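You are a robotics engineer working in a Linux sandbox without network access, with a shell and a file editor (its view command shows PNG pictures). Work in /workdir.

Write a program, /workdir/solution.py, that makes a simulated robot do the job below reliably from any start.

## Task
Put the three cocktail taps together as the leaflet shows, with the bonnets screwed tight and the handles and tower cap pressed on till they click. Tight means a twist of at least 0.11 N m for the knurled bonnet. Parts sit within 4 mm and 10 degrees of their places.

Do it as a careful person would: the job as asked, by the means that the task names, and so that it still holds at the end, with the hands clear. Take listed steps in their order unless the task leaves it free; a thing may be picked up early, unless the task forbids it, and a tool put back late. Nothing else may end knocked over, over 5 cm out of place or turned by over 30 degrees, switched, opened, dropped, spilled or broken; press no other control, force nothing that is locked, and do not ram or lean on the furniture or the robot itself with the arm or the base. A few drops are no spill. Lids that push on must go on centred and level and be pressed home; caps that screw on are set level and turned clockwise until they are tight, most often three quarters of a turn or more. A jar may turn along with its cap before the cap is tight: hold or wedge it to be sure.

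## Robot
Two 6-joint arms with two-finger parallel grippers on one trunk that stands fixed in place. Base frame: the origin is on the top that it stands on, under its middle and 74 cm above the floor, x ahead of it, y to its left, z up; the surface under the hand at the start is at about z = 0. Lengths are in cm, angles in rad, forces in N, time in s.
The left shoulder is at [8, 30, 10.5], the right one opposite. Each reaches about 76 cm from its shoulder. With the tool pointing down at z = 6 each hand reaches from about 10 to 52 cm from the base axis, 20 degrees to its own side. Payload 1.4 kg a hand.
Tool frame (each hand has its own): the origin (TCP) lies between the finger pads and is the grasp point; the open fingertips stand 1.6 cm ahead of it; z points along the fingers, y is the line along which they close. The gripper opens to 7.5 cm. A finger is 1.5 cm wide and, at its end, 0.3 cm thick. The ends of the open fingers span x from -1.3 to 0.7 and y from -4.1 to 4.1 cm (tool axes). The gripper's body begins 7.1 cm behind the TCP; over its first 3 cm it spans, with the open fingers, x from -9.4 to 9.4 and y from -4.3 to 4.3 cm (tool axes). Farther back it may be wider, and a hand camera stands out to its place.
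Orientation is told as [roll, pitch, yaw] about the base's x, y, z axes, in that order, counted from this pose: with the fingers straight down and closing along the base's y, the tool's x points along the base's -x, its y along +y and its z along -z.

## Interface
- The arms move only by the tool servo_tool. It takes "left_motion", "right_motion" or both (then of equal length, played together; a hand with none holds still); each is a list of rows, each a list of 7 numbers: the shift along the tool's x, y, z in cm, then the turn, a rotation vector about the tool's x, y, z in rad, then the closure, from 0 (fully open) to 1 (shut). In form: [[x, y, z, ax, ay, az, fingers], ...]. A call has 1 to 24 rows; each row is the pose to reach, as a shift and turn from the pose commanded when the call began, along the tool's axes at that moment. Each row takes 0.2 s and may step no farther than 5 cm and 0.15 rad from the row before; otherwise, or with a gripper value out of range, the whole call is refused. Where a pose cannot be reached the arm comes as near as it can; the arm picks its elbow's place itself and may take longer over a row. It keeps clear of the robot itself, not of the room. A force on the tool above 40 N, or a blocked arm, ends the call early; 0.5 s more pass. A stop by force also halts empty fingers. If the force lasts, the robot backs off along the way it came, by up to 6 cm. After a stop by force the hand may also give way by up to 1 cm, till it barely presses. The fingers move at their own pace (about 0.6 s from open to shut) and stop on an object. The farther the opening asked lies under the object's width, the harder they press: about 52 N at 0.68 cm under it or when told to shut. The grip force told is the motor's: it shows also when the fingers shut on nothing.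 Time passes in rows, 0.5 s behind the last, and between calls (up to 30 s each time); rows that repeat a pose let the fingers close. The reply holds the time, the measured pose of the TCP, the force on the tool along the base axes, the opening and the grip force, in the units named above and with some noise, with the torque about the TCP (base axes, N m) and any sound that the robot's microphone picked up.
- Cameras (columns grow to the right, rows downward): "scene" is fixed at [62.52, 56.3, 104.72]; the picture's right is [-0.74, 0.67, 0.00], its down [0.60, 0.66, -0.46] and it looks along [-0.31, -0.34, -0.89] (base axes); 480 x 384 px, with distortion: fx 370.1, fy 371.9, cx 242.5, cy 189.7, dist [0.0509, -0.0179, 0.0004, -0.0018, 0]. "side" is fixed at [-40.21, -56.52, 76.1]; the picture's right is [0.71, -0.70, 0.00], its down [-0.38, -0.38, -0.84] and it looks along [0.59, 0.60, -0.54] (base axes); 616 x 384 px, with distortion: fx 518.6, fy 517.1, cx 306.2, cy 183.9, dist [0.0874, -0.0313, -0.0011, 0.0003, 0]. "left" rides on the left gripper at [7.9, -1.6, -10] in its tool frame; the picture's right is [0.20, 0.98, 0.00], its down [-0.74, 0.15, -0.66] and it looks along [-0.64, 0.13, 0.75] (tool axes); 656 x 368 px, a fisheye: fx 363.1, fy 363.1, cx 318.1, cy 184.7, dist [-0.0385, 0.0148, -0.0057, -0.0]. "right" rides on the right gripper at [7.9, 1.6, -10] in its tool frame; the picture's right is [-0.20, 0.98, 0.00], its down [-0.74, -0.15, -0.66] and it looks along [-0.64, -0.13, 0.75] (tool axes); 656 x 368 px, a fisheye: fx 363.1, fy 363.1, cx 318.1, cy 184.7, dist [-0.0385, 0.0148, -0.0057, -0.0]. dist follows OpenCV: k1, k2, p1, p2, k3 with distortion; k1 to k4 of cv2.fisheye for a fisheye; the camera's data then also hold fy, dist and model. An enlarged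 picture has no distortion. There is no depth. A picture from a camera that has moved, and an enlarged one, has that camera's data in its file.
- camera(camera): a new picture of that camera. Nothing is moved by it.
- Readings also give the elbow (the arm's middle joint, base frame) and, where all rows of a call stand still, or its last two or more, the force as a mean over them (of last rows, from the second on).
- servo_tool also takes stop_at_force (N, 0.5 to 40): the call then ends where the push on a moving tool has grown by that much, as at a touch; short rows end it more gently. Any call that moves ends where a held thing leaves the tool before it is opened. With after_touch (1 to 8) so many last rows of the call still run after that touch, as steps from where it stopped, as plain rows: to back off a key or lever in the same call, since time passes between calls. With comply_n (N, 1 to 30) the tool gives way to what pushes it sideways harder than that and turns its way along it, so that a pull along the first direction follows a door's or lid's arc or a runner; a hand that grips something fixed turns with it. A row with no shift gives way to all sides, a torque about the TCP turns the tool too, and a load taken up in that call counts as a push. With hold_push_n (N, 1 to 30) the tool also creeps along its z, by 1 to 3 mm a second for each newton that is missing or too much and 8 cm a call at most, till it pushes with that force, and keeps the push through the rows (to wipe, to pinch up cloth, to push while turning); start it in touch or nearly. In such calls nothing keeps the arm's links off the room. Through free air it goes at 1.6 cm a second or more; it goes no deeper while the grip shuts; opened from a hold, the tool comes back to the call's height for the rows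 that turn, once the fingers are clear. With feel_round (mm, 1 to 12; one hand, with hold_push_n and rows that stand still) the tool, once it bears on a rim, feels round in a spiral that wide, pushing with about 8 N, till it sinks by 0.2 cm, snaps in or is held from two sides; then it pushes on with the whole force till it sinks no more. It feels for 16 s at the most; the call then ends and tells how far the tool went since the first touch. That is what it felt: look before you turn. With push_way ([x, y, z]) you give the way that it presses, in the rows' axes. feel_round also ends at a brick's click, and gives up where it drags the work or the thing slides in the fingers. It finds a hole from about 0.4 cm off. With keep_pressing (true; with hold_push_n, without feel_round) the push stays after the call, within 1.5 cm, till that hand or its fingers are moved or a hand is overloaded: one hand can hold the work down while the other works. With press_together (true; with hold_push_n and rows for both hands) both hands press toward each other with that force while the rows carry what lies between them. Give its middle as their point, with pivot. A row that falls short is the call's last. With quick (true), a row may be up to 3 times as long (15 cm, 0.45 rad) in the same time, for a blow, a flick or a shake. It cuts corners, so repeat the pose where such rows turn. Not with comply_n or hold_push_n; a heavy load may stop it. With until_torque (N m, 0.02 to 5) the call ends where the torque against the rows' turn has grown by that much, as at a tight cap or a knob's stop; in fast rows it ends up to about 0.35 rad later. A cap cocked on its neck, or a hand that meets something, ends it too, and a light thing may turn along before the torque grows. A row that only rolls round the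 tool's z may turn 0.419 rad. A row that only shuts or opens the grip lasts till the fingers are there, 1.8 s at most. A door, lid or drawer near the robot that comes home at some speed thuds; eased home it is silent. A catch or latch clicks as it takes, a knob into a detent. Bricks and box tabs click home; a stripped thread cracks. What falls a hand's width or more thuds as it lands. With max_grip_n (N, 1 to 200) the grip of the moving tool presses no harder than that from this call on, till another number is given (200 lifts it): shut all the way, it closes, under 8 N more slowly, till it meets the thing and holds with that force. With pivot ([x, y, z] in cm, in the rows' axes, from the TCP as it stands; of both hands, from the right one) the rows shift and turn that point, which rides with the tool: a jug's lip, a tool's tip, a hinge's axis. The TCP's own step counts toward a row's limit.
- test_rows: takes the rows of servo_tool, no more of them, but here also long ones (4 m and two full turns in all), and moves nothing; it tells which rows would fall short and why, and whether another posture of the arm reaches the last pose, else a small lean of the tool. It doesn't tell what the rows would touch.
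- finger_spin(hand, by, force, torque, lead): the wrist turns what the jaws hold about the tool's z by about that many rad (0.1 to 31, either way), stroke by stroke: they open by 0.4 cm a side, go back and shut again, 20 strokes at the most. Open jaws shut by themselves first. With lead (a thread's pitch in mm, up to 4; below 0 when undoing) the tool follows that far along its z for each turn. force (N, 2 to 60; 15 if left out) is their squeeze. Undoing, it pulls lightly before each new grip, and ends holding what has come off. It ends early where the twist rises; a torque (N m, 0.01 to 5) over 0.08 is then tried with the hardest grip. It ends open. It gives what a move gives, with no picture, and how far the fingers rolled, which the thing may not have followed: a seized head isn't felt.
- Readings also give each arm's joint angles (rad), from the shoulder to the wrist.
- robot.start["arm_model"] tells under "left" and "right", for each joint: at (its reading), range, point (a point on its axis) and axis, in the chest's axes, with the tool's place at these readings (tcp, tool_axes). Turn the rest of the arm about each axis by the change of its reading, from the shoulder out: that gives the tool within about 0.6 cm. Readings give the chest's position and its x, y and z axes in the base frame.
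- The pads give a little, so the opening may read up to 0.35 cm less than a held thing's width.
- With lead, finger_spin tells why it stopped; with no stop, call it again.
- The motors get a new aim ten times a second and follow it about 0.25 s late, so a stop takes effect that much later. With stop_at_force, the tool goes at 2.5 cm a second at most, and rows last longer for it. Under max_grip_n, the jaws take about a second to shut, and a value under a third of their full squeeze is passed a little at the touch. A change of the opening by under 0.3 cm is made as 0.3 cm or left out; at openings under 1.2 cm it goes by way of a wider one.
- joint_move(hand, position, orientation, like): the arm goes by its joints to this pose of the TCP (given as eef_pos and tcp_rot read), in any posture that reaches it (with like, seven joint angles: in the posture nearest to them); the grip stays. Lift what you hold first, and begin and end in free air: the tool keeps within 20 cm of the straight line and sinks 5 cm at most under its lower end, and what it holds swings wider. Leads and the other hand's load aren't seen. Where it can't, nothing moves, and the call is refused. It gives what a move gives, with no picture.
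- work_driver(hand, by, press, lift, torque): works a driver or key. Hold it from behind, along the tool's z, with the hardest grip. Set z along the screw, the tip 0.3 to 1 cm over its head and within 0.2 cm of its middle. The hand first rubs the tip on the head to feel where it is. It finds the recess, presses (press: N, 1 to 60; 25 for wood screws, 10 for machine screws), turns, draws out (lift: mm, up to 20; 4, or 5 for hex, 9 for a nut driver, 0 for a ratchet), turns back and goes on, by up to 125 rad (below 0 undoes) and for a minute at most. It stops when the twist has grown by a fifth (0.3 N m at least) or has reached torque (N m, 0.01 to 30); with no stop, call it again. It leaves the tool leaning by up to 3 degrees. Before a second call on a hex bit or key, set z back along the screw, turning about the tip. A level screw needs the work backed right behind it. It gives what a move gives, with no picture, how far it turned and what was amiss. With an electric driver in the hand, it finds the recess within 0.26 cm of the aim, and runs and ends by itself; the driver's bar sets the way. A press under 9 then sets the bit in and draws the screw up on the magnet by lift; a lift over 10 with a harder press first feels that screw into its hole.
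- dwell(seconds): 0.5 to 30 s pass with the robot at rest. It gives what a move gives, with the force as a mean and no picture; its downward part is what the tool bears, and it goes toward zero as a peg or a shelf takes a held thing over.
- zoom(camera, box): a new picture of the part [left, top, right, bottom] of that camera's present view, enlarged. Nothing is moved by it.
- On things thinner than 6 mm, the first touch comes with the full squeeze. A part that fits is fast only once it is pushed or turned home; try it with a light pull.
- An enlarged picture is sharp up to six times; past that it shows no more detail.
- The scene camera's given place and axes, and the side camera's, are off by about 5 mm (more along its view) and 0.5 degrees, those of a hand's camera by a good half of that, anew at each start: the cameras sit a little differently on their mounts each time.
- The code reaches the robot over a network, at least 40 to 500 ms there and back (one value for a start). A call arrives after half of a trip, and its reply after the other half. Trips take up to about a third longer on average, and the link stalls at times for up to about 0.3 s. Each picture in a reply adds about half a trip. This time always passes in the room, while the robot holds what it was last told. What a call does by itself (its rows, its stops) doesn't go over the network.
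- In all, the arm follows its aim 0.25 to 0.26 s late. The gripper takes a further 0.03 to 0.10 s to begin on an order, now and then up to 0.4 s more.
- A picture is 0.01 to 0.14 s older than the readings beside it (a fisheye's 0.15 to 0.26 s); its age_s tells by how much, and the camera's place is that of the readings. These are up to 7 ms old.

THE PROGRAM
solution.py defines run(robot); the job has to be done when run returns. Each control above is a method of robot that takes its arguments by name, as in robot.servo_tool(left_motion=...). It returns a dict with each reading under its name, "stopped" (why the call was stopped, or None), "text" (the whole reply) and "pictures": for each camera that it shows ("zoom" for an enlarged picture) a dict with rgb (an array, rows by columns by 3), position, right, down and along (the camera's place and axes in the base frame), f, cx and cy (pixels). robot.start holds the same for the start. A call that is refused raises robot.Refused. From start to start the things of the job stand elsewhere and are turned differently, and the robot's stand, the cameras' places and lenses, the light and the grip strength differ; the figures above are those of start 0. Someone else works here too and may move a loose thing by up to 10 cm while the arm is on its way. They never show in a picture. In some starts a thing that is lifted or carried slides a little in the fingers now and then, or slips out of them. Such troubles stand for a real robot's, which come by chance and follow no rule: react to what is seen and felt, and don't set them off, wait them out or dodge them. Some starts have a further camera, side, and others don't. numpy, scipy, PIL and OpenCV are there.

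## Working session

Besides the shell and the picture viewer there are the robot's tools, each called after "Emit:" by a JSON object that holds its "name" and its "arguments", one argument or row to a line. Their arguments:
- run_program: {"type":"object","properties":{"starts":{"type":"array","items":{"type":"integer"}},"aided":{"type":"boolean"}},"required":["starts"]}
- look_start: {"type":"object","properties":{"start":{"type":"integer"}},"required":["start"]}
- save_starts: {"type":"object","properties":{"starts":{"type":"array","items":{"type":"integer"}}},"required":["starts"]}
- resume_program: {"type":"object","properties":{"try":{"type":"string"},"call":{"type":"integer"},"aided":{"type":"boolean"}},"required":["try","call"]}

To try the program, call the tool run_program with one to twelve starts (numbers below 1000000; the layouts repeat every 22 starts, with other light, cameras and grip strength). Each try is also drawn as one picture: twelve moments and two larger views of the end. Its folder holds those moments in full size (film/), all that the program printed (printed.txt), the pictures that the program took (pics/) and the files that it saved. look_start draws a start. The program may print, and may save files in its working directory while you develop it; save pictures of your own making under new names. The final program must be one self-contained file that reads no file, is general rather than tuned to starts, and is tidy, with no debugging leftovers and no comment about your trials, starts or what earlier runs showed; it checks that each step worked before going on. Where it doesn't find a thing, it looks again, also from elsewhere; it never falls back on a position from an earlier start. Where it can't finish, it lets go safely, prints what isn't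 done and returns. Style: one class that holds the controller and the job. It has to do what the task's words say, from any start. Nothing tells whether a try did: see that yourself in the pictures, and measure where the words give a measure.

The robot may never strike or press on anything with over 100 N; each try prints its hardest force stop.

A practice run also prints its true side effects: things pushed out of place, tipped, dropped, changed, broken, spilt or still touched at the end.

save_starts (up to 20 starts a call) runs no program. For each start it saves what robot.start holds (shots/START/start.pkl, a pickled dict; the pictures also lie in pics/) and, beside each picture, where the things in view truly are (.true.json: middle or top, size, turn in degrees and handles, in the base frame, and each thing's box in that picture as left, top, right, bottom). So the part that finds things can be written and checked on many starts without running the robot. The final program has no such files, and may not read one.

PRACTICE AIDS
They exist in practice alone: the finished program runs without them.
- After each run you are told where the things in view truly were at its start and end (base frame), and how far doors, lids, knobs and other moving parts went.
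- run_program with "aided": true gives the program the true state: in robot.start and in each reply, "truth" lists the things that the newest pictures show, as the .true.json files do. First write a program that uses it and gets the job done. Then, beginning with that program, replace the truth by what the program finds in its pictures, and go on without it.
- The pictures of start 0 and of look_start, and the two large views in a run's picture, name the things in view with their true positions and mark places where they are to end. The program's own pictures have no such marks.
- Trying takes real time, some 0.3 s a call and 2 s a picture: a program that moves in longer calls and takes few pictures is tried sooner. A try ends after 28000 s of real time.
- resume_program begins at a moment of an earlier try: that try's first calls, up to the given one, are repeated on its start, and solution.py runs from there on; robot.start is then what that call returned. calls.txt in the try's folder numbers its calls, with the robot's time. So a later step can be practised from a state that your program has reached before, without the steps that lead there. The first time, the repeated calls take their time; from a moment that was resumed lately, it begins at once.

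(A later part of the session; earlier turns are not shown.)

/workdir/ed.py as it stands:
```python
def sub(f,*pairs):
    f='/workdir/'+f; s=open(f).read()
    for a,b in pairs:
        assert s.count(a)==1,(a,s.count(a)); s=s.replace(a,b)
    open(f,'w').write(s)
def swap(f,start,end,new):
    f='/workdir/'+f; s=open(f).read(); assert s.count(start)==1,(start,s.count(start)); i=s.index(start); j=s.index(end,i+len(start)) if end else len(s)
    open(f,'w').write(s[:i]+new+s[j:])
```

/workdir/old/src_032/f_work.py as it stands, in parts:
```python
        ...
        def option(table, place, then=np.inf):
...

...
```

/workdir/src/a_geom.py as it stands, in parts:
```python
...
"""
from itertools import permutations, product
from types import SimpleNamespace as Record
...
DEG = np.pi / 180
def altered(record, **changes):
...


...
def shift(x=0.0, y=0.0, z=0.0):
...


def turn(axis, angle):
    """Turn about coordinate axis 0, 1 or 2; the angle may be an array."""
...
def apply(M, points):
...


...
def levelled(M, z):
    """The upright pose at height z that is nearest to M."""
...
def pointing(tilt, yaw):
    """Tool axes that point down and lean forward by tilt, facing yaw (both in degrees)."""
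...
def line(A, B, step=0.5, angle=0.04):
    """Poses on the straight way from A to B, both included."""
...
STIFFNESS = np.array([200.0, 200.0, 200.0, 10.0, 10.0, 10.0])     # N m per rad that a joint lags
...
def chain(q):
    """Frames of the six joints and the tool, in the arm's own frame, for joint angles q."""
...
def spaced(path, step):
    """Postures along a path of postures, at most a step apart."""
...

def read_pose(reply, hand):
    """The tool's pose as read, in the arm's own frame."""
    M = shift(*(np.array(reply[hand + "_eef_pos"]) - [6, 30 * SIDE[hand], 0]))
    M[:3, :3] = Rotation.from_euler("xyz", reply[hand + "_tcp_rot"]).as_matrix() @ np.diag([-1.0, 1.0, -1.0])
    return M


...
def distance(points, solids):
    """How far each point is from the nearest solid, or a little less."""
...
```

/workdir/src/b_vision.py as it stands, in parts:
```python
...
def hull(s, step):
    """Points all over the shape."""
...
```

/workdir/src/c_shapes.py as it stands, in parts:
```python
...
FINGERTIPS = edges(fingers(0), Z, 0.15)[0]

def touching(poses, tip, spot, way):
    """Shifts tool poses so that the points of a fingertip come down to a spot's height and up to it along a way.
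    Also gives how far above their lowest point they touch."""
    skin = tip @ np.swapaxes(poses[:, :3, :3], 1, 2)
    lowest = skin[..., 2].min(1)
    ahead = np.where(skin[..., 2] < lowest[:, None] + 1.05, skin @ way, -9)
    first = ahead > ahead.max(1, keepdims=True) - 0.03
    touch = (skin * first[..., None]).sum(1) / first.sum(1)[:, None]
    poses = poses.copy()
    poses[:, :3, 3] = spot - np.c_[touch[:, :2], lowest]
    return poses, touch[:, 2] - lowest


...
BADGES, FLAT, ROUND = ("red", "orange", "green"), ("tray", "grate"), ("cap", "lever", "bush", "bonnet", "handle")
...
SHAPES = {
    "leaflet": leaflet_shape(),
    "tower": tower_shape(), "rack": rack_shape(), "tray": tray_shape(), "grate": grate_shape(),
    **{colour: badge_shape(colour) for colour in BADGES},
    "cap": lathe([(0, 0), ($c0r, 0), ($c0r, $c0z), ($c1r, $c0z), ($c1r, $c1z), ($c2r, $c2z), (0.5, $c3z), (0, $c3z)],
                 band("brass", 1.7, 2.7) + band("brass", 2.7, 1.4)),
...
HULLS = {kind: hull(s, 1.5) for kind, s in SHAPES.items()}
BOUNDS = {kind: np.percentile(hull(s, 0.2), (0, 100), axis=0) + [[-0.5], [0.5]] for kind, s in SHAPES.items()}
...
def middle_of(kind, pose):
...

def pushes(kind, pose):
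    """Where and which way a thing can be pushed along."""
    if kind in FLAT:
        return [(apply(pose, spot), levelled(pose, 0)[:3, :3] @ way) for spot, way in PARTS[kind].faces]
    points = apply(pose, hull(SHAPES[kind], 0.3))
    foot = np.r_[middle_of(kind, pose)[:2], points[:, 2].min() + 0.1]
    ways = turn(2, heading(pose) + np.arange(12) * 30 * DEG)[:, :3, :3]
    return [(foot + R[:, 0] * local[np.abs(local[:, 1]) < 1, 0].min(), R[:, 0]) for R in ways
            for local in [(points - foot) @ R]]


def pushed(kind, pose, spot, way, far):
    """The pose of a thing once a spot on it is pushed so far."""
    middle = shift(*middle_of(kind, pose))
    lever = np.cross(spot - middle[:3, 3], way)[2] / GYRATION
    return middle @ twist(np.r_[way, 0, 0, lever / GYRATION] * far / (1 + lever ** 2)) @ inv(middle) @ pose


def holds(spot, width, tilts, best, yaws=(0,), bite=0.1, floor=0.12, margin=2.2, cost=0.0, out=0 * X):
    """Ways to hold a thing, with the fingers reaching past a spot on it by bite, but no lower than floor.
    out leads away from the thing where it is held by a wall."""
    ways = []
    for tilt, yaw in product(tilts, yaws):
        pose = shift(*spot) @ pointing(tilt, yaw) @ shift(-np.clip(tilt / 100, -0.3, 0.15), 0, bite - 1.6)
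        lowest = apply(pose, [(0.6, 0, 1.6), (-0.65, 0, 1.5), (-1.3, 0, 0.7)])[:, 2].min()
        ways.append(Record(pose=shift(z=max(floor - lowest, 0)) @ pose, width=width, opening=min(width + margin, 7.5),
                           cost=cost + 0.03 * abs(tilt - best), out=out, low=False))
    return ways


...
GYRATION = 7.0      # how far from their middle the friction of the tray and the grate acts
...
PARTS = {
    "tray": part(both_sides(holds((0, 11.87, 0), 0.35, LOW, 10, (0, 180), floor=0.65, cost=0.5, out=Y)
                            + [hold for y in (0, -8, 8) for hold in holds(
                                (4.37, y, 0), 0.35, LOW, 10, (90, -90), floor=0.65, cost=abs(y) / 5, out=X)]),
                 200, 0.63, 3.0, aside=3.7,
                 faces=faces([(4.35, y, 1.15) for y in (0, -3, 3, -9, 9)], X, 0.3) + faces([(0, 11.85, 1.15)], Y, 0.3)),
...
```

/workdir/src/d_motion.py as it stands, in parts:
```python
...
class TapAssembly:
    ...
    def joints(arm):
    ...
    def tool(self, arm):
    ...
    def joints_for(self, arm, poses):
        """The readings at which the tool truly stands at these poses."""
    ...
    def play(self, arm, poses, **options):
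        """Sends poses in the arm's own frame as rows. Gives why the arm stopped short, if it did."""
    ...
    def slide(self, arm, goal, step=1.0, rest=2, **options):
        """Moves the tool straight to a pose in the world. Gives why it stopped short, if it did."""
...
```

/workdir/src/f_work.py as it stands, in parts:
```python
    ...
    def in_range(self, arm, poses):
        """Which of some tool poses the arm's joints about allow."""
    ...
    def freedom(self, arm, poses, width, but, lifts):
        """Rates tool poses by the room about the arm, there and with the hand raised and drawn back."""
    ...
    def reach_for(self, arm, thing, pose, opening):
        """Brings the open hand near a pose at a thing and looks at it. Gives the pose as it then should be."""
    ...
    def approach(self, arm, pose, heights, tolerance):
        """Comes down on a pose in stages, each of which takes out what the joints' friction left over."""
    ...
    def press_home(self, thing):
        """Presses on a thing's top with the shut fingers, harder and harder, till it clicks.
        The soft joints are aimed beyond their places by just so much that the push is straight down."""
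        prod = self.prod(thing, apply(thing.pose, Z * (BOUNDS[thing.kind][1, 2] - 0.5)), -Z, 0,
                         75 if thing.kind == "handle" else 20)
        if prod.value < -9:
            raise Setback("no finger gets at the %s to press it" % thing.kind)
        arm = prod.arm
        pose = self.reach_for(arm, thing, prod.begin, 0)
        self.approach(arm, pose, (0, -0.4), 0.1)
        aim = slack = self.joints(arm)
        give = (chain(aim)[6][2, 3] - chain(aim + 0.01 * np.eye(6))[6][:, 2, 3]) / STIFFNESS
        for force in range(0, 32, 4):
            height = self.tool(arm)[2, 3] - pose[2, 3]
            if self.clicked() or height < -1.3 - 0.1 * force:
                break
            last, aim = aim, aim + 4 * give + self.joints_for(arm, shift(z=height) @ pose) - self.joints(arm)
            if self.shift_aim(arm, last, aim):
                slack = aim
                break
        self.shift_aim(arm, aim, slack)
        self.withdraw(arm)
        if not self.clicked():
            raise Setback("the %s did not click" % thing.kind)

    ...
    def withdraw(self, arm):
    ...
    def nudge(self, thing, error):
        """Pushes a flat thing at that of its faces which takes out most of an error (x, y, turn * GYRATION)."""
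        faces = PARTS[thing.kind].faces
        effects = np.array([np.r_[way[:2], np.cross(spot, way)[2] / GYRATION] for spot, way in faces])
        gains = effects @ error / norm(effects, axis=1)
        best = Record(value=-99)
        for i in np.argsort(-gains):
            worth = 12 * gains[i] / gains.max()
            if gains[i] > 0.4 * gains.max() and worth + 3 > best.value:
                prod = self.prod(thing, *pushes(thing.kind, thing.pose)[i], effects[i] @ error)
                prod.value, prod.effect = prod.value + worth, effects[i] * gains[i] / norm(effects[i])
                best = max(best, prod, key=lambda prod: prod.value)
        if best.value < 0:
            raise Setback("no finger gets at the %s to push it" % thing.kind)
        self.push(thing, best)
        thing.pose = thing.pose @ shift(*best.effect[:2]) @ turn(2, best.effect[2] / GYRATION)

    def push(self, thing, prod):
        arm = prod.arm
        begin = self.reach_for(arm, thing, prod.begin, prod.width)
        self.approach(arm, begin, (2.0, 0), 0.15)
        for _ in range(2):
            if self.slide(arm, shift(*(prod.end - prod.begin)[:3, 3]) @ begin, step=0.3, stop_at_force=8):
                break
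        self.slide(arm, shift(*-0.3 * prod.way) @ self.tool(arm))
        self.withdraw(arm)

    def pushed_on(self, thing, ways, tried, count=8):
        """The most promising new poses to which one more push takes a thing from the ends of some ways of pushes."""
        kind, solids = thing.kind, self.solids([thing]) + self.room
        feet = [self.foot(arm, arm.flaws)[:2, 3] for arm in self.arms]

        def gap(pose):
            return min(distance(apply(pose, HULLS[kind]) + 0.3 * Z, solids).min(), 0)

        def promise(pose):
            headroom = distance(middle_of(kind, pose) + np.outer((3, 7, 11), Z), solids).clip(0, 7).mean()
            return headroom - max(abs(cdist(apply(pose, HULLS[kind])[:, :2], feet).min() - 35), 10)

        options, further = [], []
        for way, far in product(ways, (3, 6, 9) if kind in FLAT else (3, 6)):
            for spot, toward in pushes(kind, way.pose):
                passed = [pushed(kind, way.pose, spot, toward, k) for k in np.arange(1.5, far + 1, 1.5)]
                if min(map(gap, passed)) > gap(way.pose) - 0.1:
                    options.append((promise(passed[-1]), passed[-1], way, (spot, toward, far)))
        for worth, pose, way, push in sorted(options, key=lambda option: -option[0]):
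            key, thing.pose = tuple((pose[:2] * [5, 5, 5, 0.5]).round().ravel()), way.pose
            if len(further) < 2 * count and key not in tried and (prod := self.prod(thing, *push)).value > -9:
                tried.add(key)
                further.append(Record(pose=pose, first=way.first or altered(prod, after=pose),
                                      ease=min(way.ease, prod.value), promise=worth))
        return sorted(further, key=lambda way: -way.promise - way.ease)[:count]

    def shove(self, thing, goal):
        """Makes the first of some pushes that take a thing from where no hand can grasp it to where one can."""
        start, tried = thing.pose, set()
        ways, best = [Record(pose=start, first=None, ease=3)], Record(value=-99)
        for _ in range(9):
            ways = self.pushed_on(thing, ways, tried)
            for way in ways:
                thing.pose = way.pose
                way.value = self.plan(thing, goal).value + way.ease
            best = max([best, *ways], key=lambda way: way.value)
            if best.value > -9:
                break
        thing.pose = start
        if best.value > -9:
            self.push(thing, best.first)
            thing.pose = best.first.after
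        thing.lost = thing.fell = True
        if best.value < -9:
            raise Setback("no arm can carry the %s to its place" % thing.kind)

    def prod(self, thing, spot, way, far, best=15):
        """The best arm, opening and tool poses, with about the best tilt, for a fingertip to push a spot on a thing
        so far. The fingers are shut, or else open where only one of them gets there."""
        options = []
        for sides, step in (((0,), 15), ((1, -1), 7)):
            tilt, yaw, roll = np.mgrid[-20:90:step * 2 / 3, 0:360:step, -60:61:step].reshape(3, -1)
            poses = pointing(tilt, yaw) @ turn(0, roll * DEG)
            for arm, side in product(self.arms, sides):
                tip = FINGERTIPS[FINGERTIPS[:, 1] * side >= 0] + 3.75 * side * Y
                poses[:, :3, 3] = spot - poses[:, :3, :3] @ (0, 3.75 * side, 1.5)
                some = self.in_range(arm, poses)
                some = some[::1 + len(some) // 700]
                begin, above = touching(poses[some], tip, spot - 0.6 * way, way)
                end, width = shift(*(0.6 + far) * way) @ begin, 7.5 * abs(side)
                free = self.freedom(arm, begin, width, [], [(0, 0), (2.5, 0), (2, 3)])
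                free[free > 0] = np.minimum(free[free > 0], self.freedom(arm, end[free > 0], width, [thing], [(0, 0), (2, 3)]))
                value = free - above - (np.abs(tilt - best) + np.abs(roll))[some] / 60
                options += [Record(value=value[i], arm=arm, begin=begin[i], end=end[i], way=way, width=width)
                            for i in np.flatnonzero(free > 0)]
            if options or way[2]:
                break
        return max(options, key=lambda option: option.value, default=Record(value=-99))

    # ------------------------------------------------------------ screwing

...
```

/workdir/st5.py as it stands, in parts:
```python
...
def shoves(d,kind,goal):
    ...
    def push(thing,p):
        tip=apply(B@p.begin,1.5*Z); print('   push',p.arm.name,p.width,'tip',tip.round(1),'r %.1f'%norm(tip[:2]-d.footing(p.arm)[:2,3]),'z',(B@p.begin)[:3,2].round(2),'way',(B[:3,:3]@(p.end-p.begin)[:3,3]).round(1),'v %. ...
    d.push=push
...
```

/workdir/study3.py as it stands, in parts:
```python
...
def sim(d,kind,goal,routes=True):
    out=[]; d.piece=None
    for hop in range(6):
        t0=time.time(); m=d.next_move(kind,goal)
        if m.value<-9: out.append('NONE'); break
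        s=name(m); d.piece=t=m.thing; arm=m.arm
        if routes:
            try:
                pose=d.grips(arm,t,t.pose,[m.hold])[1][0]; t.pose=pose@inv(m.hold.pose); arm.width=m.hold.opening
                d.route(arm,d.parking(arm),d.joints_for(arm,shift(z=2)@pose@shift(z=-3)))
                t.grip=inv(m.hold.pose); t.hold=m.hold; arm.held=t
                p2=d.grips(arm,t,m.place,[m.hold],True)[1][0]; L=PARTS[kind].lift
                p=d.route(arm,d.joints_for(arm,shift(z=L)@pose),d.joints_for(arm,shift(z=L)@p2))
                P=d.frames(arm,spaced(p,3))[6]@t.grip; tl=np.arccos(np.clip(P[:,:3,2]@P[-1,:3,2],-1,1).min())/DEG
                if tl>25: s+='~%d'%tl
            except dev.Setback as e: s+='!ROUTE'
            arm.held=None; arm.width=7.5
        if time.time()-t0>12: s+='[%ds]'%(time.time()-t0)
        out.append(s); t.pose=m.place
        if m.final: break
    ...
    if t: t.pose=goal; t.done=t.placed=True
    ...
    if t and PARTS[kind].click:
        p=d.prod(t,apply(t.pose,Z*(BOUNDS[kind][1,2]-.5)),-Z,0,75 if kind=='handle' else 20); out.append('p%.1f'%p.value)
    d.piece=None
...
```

```bash
cd /workdir && cat > e1.py <<'E'
from ed import sub, swap
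swap('src/c_shapes.py','def pushes(','def holds(','''def pushes(kind, pose):
    """Where a fingertip can move a thing along, which way it presses there, and the ways it can then go.
    On a flat top it drags the thing."""
    flat = levelled(pose, 0)[:3, :3]
    ways = turn(2, np.arange(12) * 30 * DEG)[:, :3, :3] @ flat
    points = apply(pose, hull(SHAPES[kind], 0.3))
    foot = np.r_[middle_of(kind, pose)[:2], points[:, 2].min() + 0.1]
    sides = [(apply(pose, spot), flat @ way) for spot, way in PARTS[kind].faces] or [
        (foot + R[:, 0] * local[np.abs(local[:, 1]) < 1, 0].min(), R[:, 0]) for R in ways for local in [(points - foot) @ R]]
    tops = [apply(pose, (x, y, 1.5)) for x in (-3.1, 3.1) for y in (-10.2, 10.2) if kind == "grate"]
    if kind in BADGES and abs(pose[2, 2]) < 0.3:
        tops = [apply(pose, 4 * Z) + 0.3 * Z]
    return [(spot, way, [way]) for spot, way in sides] + [(spot, -Z, ways[:, :, 0]) for spot in tops]


def pushed(kind, pose, spot, way, step=1.5):
    """The poses that a thing goes through as a spot on it is moved along, step by step."""
    while True:
        lever = (spot - middle_of(kind, pose)) * [1, 1, 0]
        angle = np.cross(lever, way)[2] * step / (GYRATION ** 2 + lever @ lever)
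        pose, spot = shift(*spot + step * way) @ turn(2, angle) @ shift(*-spot) @ pose, spot + step * way
        yield pose


''')
swap('src/c_shapes.py','def touching(','TAPS = ','''def touching(poses, spot, way):
    """Shifts tool poses so that the shut fingertips come down to a spot's height and up to it along a way.
    Also gives how far above their lowest point they touch."""
    skin = FINGERTIPS @ np.swapaxes(poses[:, :3, :3], 1, 2)
    lowest = skin[..., 2].min(1)
    ahead = np.where(skin[..., 2] < lowest[:, None] + 1.05, skin @ way, -9)
    first = ahead > ahead.max(1, keepdims=True) - 0.03
    touch = (skin * first[..., None]).sum(1) / first.sum(1)[:, None]
    poses = poses.copy()
    poses[:, :3, 3] = spot - np.c_[touch[:, :2], lowest]
    return poses, touch[:, 2] - lowest


''')
swap('src/f_work.py','    def push(self','    def shove(','''    def push(self, thing, prod):
        """Moves a thing with the shut fingers: from its side, or pressing on its top."""
        arm = prod.arm
        begin = self.reach_for(arm, thing, prod.begin, 0)
        self.approach(arm, begin, (2.0, 0), 0.15)
        if prod.way[2]:
            self.slide(arm, shift(z=-1) @ begin, step=0.25, stop_at_force=8)
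            q = self.joints_for(arm, line(self.tool(arm), shift(*prod.move) @ self.tool(arm)))
            self.play(arm, chain(spaced([q[0], *(p + 5 * give(p) for p in q), q[-1]], 0.6))[6][1:])
        else:
            for _ in range(2):
                if self.slide(arm, shift(*0.6 * prod.way + prod.move) @ begin, step=0.3, stop_at_force=8):
                    break
        self.slide(arm, shift(*-(0.3 + prod.way[2] ** 2) * prod.way) @ self.tool(arm))
        self.withdraw(arm)

    def pushed_on(self, thing, ways, tried, count=5):
        """The most promising new poses to which one more push takes a thing from the ends of some ways of pushes."""
        kind, solids = thing.kind, self.solids([thing]) + self.room
        feet = [self.foot(arm, arm.flaws)[:2, 3] for arm in self.arms]

        def gap(pose):
            return min(distance(apply(pose, HULLS[kind]) + 0.3 * Z, solids).min(), 0)

        def promise(pose):
            headroom = distance(middle_of(kind, pose) + np.outer((3, 7, 11), Z), solids).clip(0, 7).mean()
            return headroom - max(abs(cdist(apply(pose, HULLS[kind])[:, :2], feet).min() - 35), 10)

        options, further = [], []
        for way in ways:
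            for spot, press, towards in pushes(kind, way.pose):
                touch = Record(way=way, spot=spot, press=press, prods=None)
                for toward in towards:
                    passed = islice(pushed(kind, way.pose, spot, toward), 8 if press[2] else 6 if kind in FLAT else 4)
                    free = takewhile(lambda pose, least=gap(way.pose) - 0.1: gap(pose) > least, passed)
                    options += [(promise(pose), pose, touch, 3 * (n + 1) * toward) for n, pose in enumerate(list(free)[1::2])]
        for worth, pose, touch, move in sorted(options, key=lambda option: -option[0]):
            key, thing.pose = tuple((pose[:2] * [5, 5, 5, 0.4]).round().ravel()), touch.way.pose
            if len(further) < 3 * count and key not in tried:
                touch.prods = touch.prods or self.touches(touch.spot, touch.press, 45 if touch.press[2] else 15)
                prod = self.prod(thing, touch.prods, move)
                if prod.value > -9:
                    tried.add(key)
                    further.append(Record(pose=pose, first=touch.way.first or altered(prod, after=pose),
                                          ease=min(touch.way.ease, prod.value), promise=worth))
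        return sorted(further, key=lambda way: -way.promise - way.ease)[:count]

''')
swap('src/f_work.py','    def prod(','    # ------------------------------------------------------------ screwing','''    def touches(self, spot, way, best=15):
        """For each arm, the free tool poses from which the shut fingers can press on a spot, rated by their
        room and by how near they are to the best tilt. Where they are scarce, they are sought more finely."""
        for step in (15, 6):
            tilt, yaw, roll = np.mgrid[-20:90:step * 2 / 3, 0:360:step, -60:61:step].reshape(3, -1)
            poses, found = shift(*spot) @ pointing(tilt, yaw) @ turn(0, roll * DEG) @ shift(z=-1.5), []
            for arm in self.arms:
                some = self.in_range(arm, poses)
                some = some[::1 + len(some) // 900]
                begin, above = touching(poses[some], spot - 0.6 * way, way)
                free = self.freedom(arm, begin, 0, [], [(0, 0), (2.5, 0), (2, 3)])
                cost, ok = above + (np.abs(tilt - best) + np.abs(roll))[some] / 60, free > 0
                found.append(Record(arm=arm, way=way, begin=begin[ok], free=free[ok], cost=cost[ok]))
            if sum(len(touch.free) for touch in found) > 3:
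                break
        return found

    def prod(self, thing, touches, move):
        """The best of some touches for moving a thing along."""
        best = Record(value=-99)
        for touch in touches:
            ends = shift(*0.6 * touch.way + move) @ touch.begin
            free = np.minimum(touch.free, self.freedom(touch.arm, ends, 0, [thing], [(0, 0), (2, 3)]))
            best = max([best] + [Record(value=free[i] - touch.cost[i], arm=touch.arm, begin=touch.begin[i], way=touch.way,
                                        move=move) for i in np.flatnonzero(free > 0)], key=lambda prod: prod.value)
        return best

''')
sub('src/f_work.py',
('''                prod = self.prod(thing, *pushes(thing.kind, thing.pose)[i], effects[i] @ error)
''','''                spot, way, _ = pushes(thing.kind, thing.pose)[i]
                prod = self.prod(thing, self.touches(spot, way), effects[i] @ error * way)
'''),
('''        prod = self.prod(thing, apply(thing.pose, Z * (BOUNDS[thing.kind][1, 2] - 0.5)), -Z, 0,
                         75 if thing.kind == "handle" else 20)
''','''        top = apply(thing.pose, Z * (BOUNDS[thing.kind][1, 2] - 0.5))
        prod = self.prod(thing, self.touches(top, -Z, 75 if thing.kind == "handle" else 20), 0 * Z)
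'''),
('''        give = (chain(aim)[6][2, 3] - chain(aim + 0.01 * np.eye(6))[6][:, 2, 3]) / STIFFNESS
''',''),
('aim + 4 * give + self','aim + 4 * per_newton + self'),
('''        aim = slack = self.joints(arm)
''','''        aim = slack = self.joints(arm)
        per_newton = give(aim)
'''))
sub('src/a_geom.py',('import permutations, product','import islice, permutations, product, takewhile'),
('''def read_pose(''','''def give(q):
    """How far beyond a posture the soft joints have to aim for each newton that the tool is to press down."""
    return (chain(q)[6][2, 3] - chain(q + 0.01 * np.eye(6))[6][:, 2, 3]) / STIFFNESS


def read_pose('''))
sub('st5.py',("p.arm.name,p.width,'tip'","p.arm.name,'drag' if p.way[2] else 'side','tip'"),("(p.end-p.begin)[:3,3]","p.move"))
sub('study3.py',("d.prod(t,apply(t.pose,Z*(BOUNDS[kind][1,2]-.5)),-Z,0,75 if kind=='handle' else 20)","d.prod(t,d.touches(apply(t.pose,Z*(BOUNDS[kind][1,2]-.5)),-Z,75 if kind=='handle' else 20),0*Z)"))
E
python3 e1.py; (OMP_NUM_THREADS=1 timeout 570 python3 st5.py 9 2 > a.txt 2>&1 &); OMP_NUM_THREADS=1 timeout 570 python3 st5.py 16 2 > b.txt 2>&1; sleep 25; cat a.txt b.txt
```

```text
   push left side tip [69.6 14.9  1.6] r 65.3 z [ 0.66 -0.05 -0.75] way [-0.2  6.   0. ] v 1.9 q [-0.21  1.07  0.47  0.85 -0.09 -0.82] -> [77.  15.2] -17 7
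   push left side tip [67.5 17.7  1.6] r 62.7 z [ 0.62 -0.17 -0.77] way [-8.6  2.7  0. ] v 2.0 q [-0.19  1.    0.56  0.85  0.05  0.06] -> [68.4 17.9] -17 3
tra:l30x(0.4)
   push right drag tip [69.8 -8.5  2.6] r 67.3 z [ 0.65  0.44 -0.62] way [ 0.9 -2.9  0. ] v 2.5 q [ 0.25  1.1   0.46  0.68 -0.27 -0.  ] -> [78.  -4.1] 28 74
   push left side tip [70.1 11.   1.6] r 66.9 z [ 0.49 -0.56 -0.66] way [-3.9  8.1  0. ] v 1.4 q [-0.23  1.02  0.67  0.68  0.45  1.54] -> [73.7 16.8] -1 4
tra:l40x(0.2)
   push left drag tip [70.5  0.4  2.7] r 71.0 z [ 0.67 -0.59 -0.45] way [ 3.3 11.5  0. ] v 1.2 q [-0.31  1.18  0.49  0.37  0.36 -0.58] -> [77.2  1.9] -53 32
   push left drag tip [73.6 11.5  2.6] r 70.1 z [ 0.71 -0.35 -0.61] way [-7.3  9.5  0. ] v 2.4 q [-0.28  1.13  0.46  0.62  0.14  1.  ] -> [71.5 12.2] -43 20
   push left drag tip [62.3 16.8  2.5] r 57.8 z [ 0.62 -0.17 -0.77] way [-11.7   2.7   0. ] v 3.4 q [-0.22  0.74  1.01  0.67  0.02  0.03] -> [60.3 16.2] -36 12
   push left drag tip [54.2 24.6  2.5] r 48.5 z [ 0.62 -0.17 -0.77] way [ 1.2 11.9  0. ] v 3.4 q [-0.08  0.39  1.56  0.47  0.12  0.14] -> [57.6 26.3] -59 4
gra:l40(0.4)
```

```bash
cd /workdir && pkill -f st5.py; ls; wc -l src/*; cat build.py; cat st5.py; cat ed.py
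```

```text
a.txt
b.txt
build.py
chk1.py
cl.py
col.py
dev.py
devrun.py
e1.py
ed.py
f1.py
f2.py
f3.py
f4.py
f5.py
fp.pkl
fp0.py
fp1.py
g1.py
g2.py
h1.py
h2.py
insp.py
k1.py
k2.py
kin.py
lg.sh
lib0.py
mk.sh
old
p1.pkl
p1.py
p2.pkl
p2.py
p2open.pkl
p2true.pkl
p3.py
p4.py
params.json
pics
q1.py
q2.py
r1.py
r2.py
r3.py
r4.py
refine.py
runs
shots
show.py
sl.pkl
sl0.py
sl1.py
solution.py
sp.py
src
st4.py
st5.py
start0
study.py
study2.py
study3.py
sv.py
sv_leaflet,rack_19.pkl
sv_tray,grate,cap,bonnet,bush_20.pkl
svs.py
t1.pkl
t1.py
t2.pkl
t2.py
t3.py
t3_3.pkl
t3_6.pkl
t4.py
t5.py
t6.py
t7.py
tile.py
tl.py
tower.py
towers.pkl
view
vis.py
x1.py
x10.py
x2.py
x3.py
x4.py
x5.py
x6.py
x7.py
x8.py
x9.py
   261 src/a_geom.py
   333 src/b_vision.py
   281 src/c_shapes.py
   254 src/d_motion.py
   134 src/e_look.py
   213 src/e_more.py
   540 src/f_work.py
   154 src/g_job.py
  2170 total
import sys,re,json,glob
par=json.load(open('/workdir/params.json'))
src=''.join(open(f).read() for f in sorted(glob.glob('/workdir/src/*.py')))
src=re.sub(r'\$(\w+)',lambda m:repr(round(float(par[m.group(1)]),2)),src)
for f in sys.argv[1:]: src+='\n'+open('/workdir/'+f).read()
open('/workdir/solution.py','w').write(src); compile(src,'solution.py','exec'); print(src.count('\n'),'lines')
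from study3 import *
def truthworld(S,tower=(50.5,-9.3,-90)):
    d=world('035_start53'); d.doubts=[]; old=d.stand; d.stand=inv(shift(*tower[:2])@turn(2,tower[2]*DEG))
    d.room=d.room[:2]+moved(d.stand@inv(old),d.room[2:]); d.sounds=[]
    for a in d.arms: a.flaws=USUAL_FLAWS; a.sights=[]
    T=truths(S,d.stand); rack=T[-1].pose
    if rack[0,0]<0: rack=rack@turn(2,np.pi)
    d.things=d.things[:2]+[thing_at('rack',rack)]
    for t in T[:-1]:
        if t.kind in BADGES: d.things+=[thing_at(k,shift(*t.pose[:2,3],1.4)@turn(2,heading(rack))@shift(x,0,z)) for k,x,z in ((t.kind,0,0),('handle',5.2,0),('lever',-5.2,-.9))]
        elif t.kind not in('handle','lever'): d.things.append(thing_at(t.kind,levelled(t.pose,0)))
    if sum(t.kind=='bonnet' for t in d.things)<3: d.things.append(thing_at('bonnet',d.stand@shift(12,17.6)))
    return d
def shoves(d,kind,goal):
    t=next(t for t in d.things if t.kind==kind and not t.done); B=inv(d.stand)
    def push(thing,p):
        tip=apply(B@p.begin,1.5*Z); print('   push',p.arm.name,'drag' if p.way[2] else 'side','tip',tip.round(1),'r %.1f'%norm(tip[:2]-d.footing(p.arm)[:2,3]),'z',(B@p.begin)[:3,2].round(2),'way',(B[:3,:3]@p.move).round(1),'v %.1f'%p.value,'q',d.joints_for(p.arm,p.begin).round(2),end=' ')
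    d.push=push
    for n in range(9):
        t0=time.time(); m=d.plan(t,goal)
        if m.value>-9: return True
        try: d.shove(t,goal)
        except dev.Setback as e: print('  ',e,round(time.time()-t0)); t.lost=t.fell=False; return False
        t.lost=t.fell=False; print('->',(B@t.pose)[:2,3].round(1),round(heading(B@t.pose)/DEG)+90,round(time.time()-t0),flush=True)
if __name__=='__main__':
    d=truthworld(int(sys.argv[1])); N=int(sys.argv[2])
    for step in STEPS[:N]:
        for kind,goal in (d.best_order(step) if len(step)>1 else step):
            if kind in FLAT+('cap',): shoves(d,kind,goal)
            print(sim(d,kind,goal),flush=True)
def sub(f,*pairs):
    f='/workdir/'+f; s=open(f).read()
    for a,b in pairs:
        assert s.count(a)==1,(a,s.count(a)); s=s.replace(a,b)
    open(f,'w').write(s)
def swap(f,start,end,new):
    f='/workdir/'+f; s=open(f).read(); assert s.count(start)==1,(start,s.count(start)); i=s.index(start); j=s.index(end,i+len(start)) if end else len(s)
    open(f,'w').write(s[:i]+new+s[j:])
```

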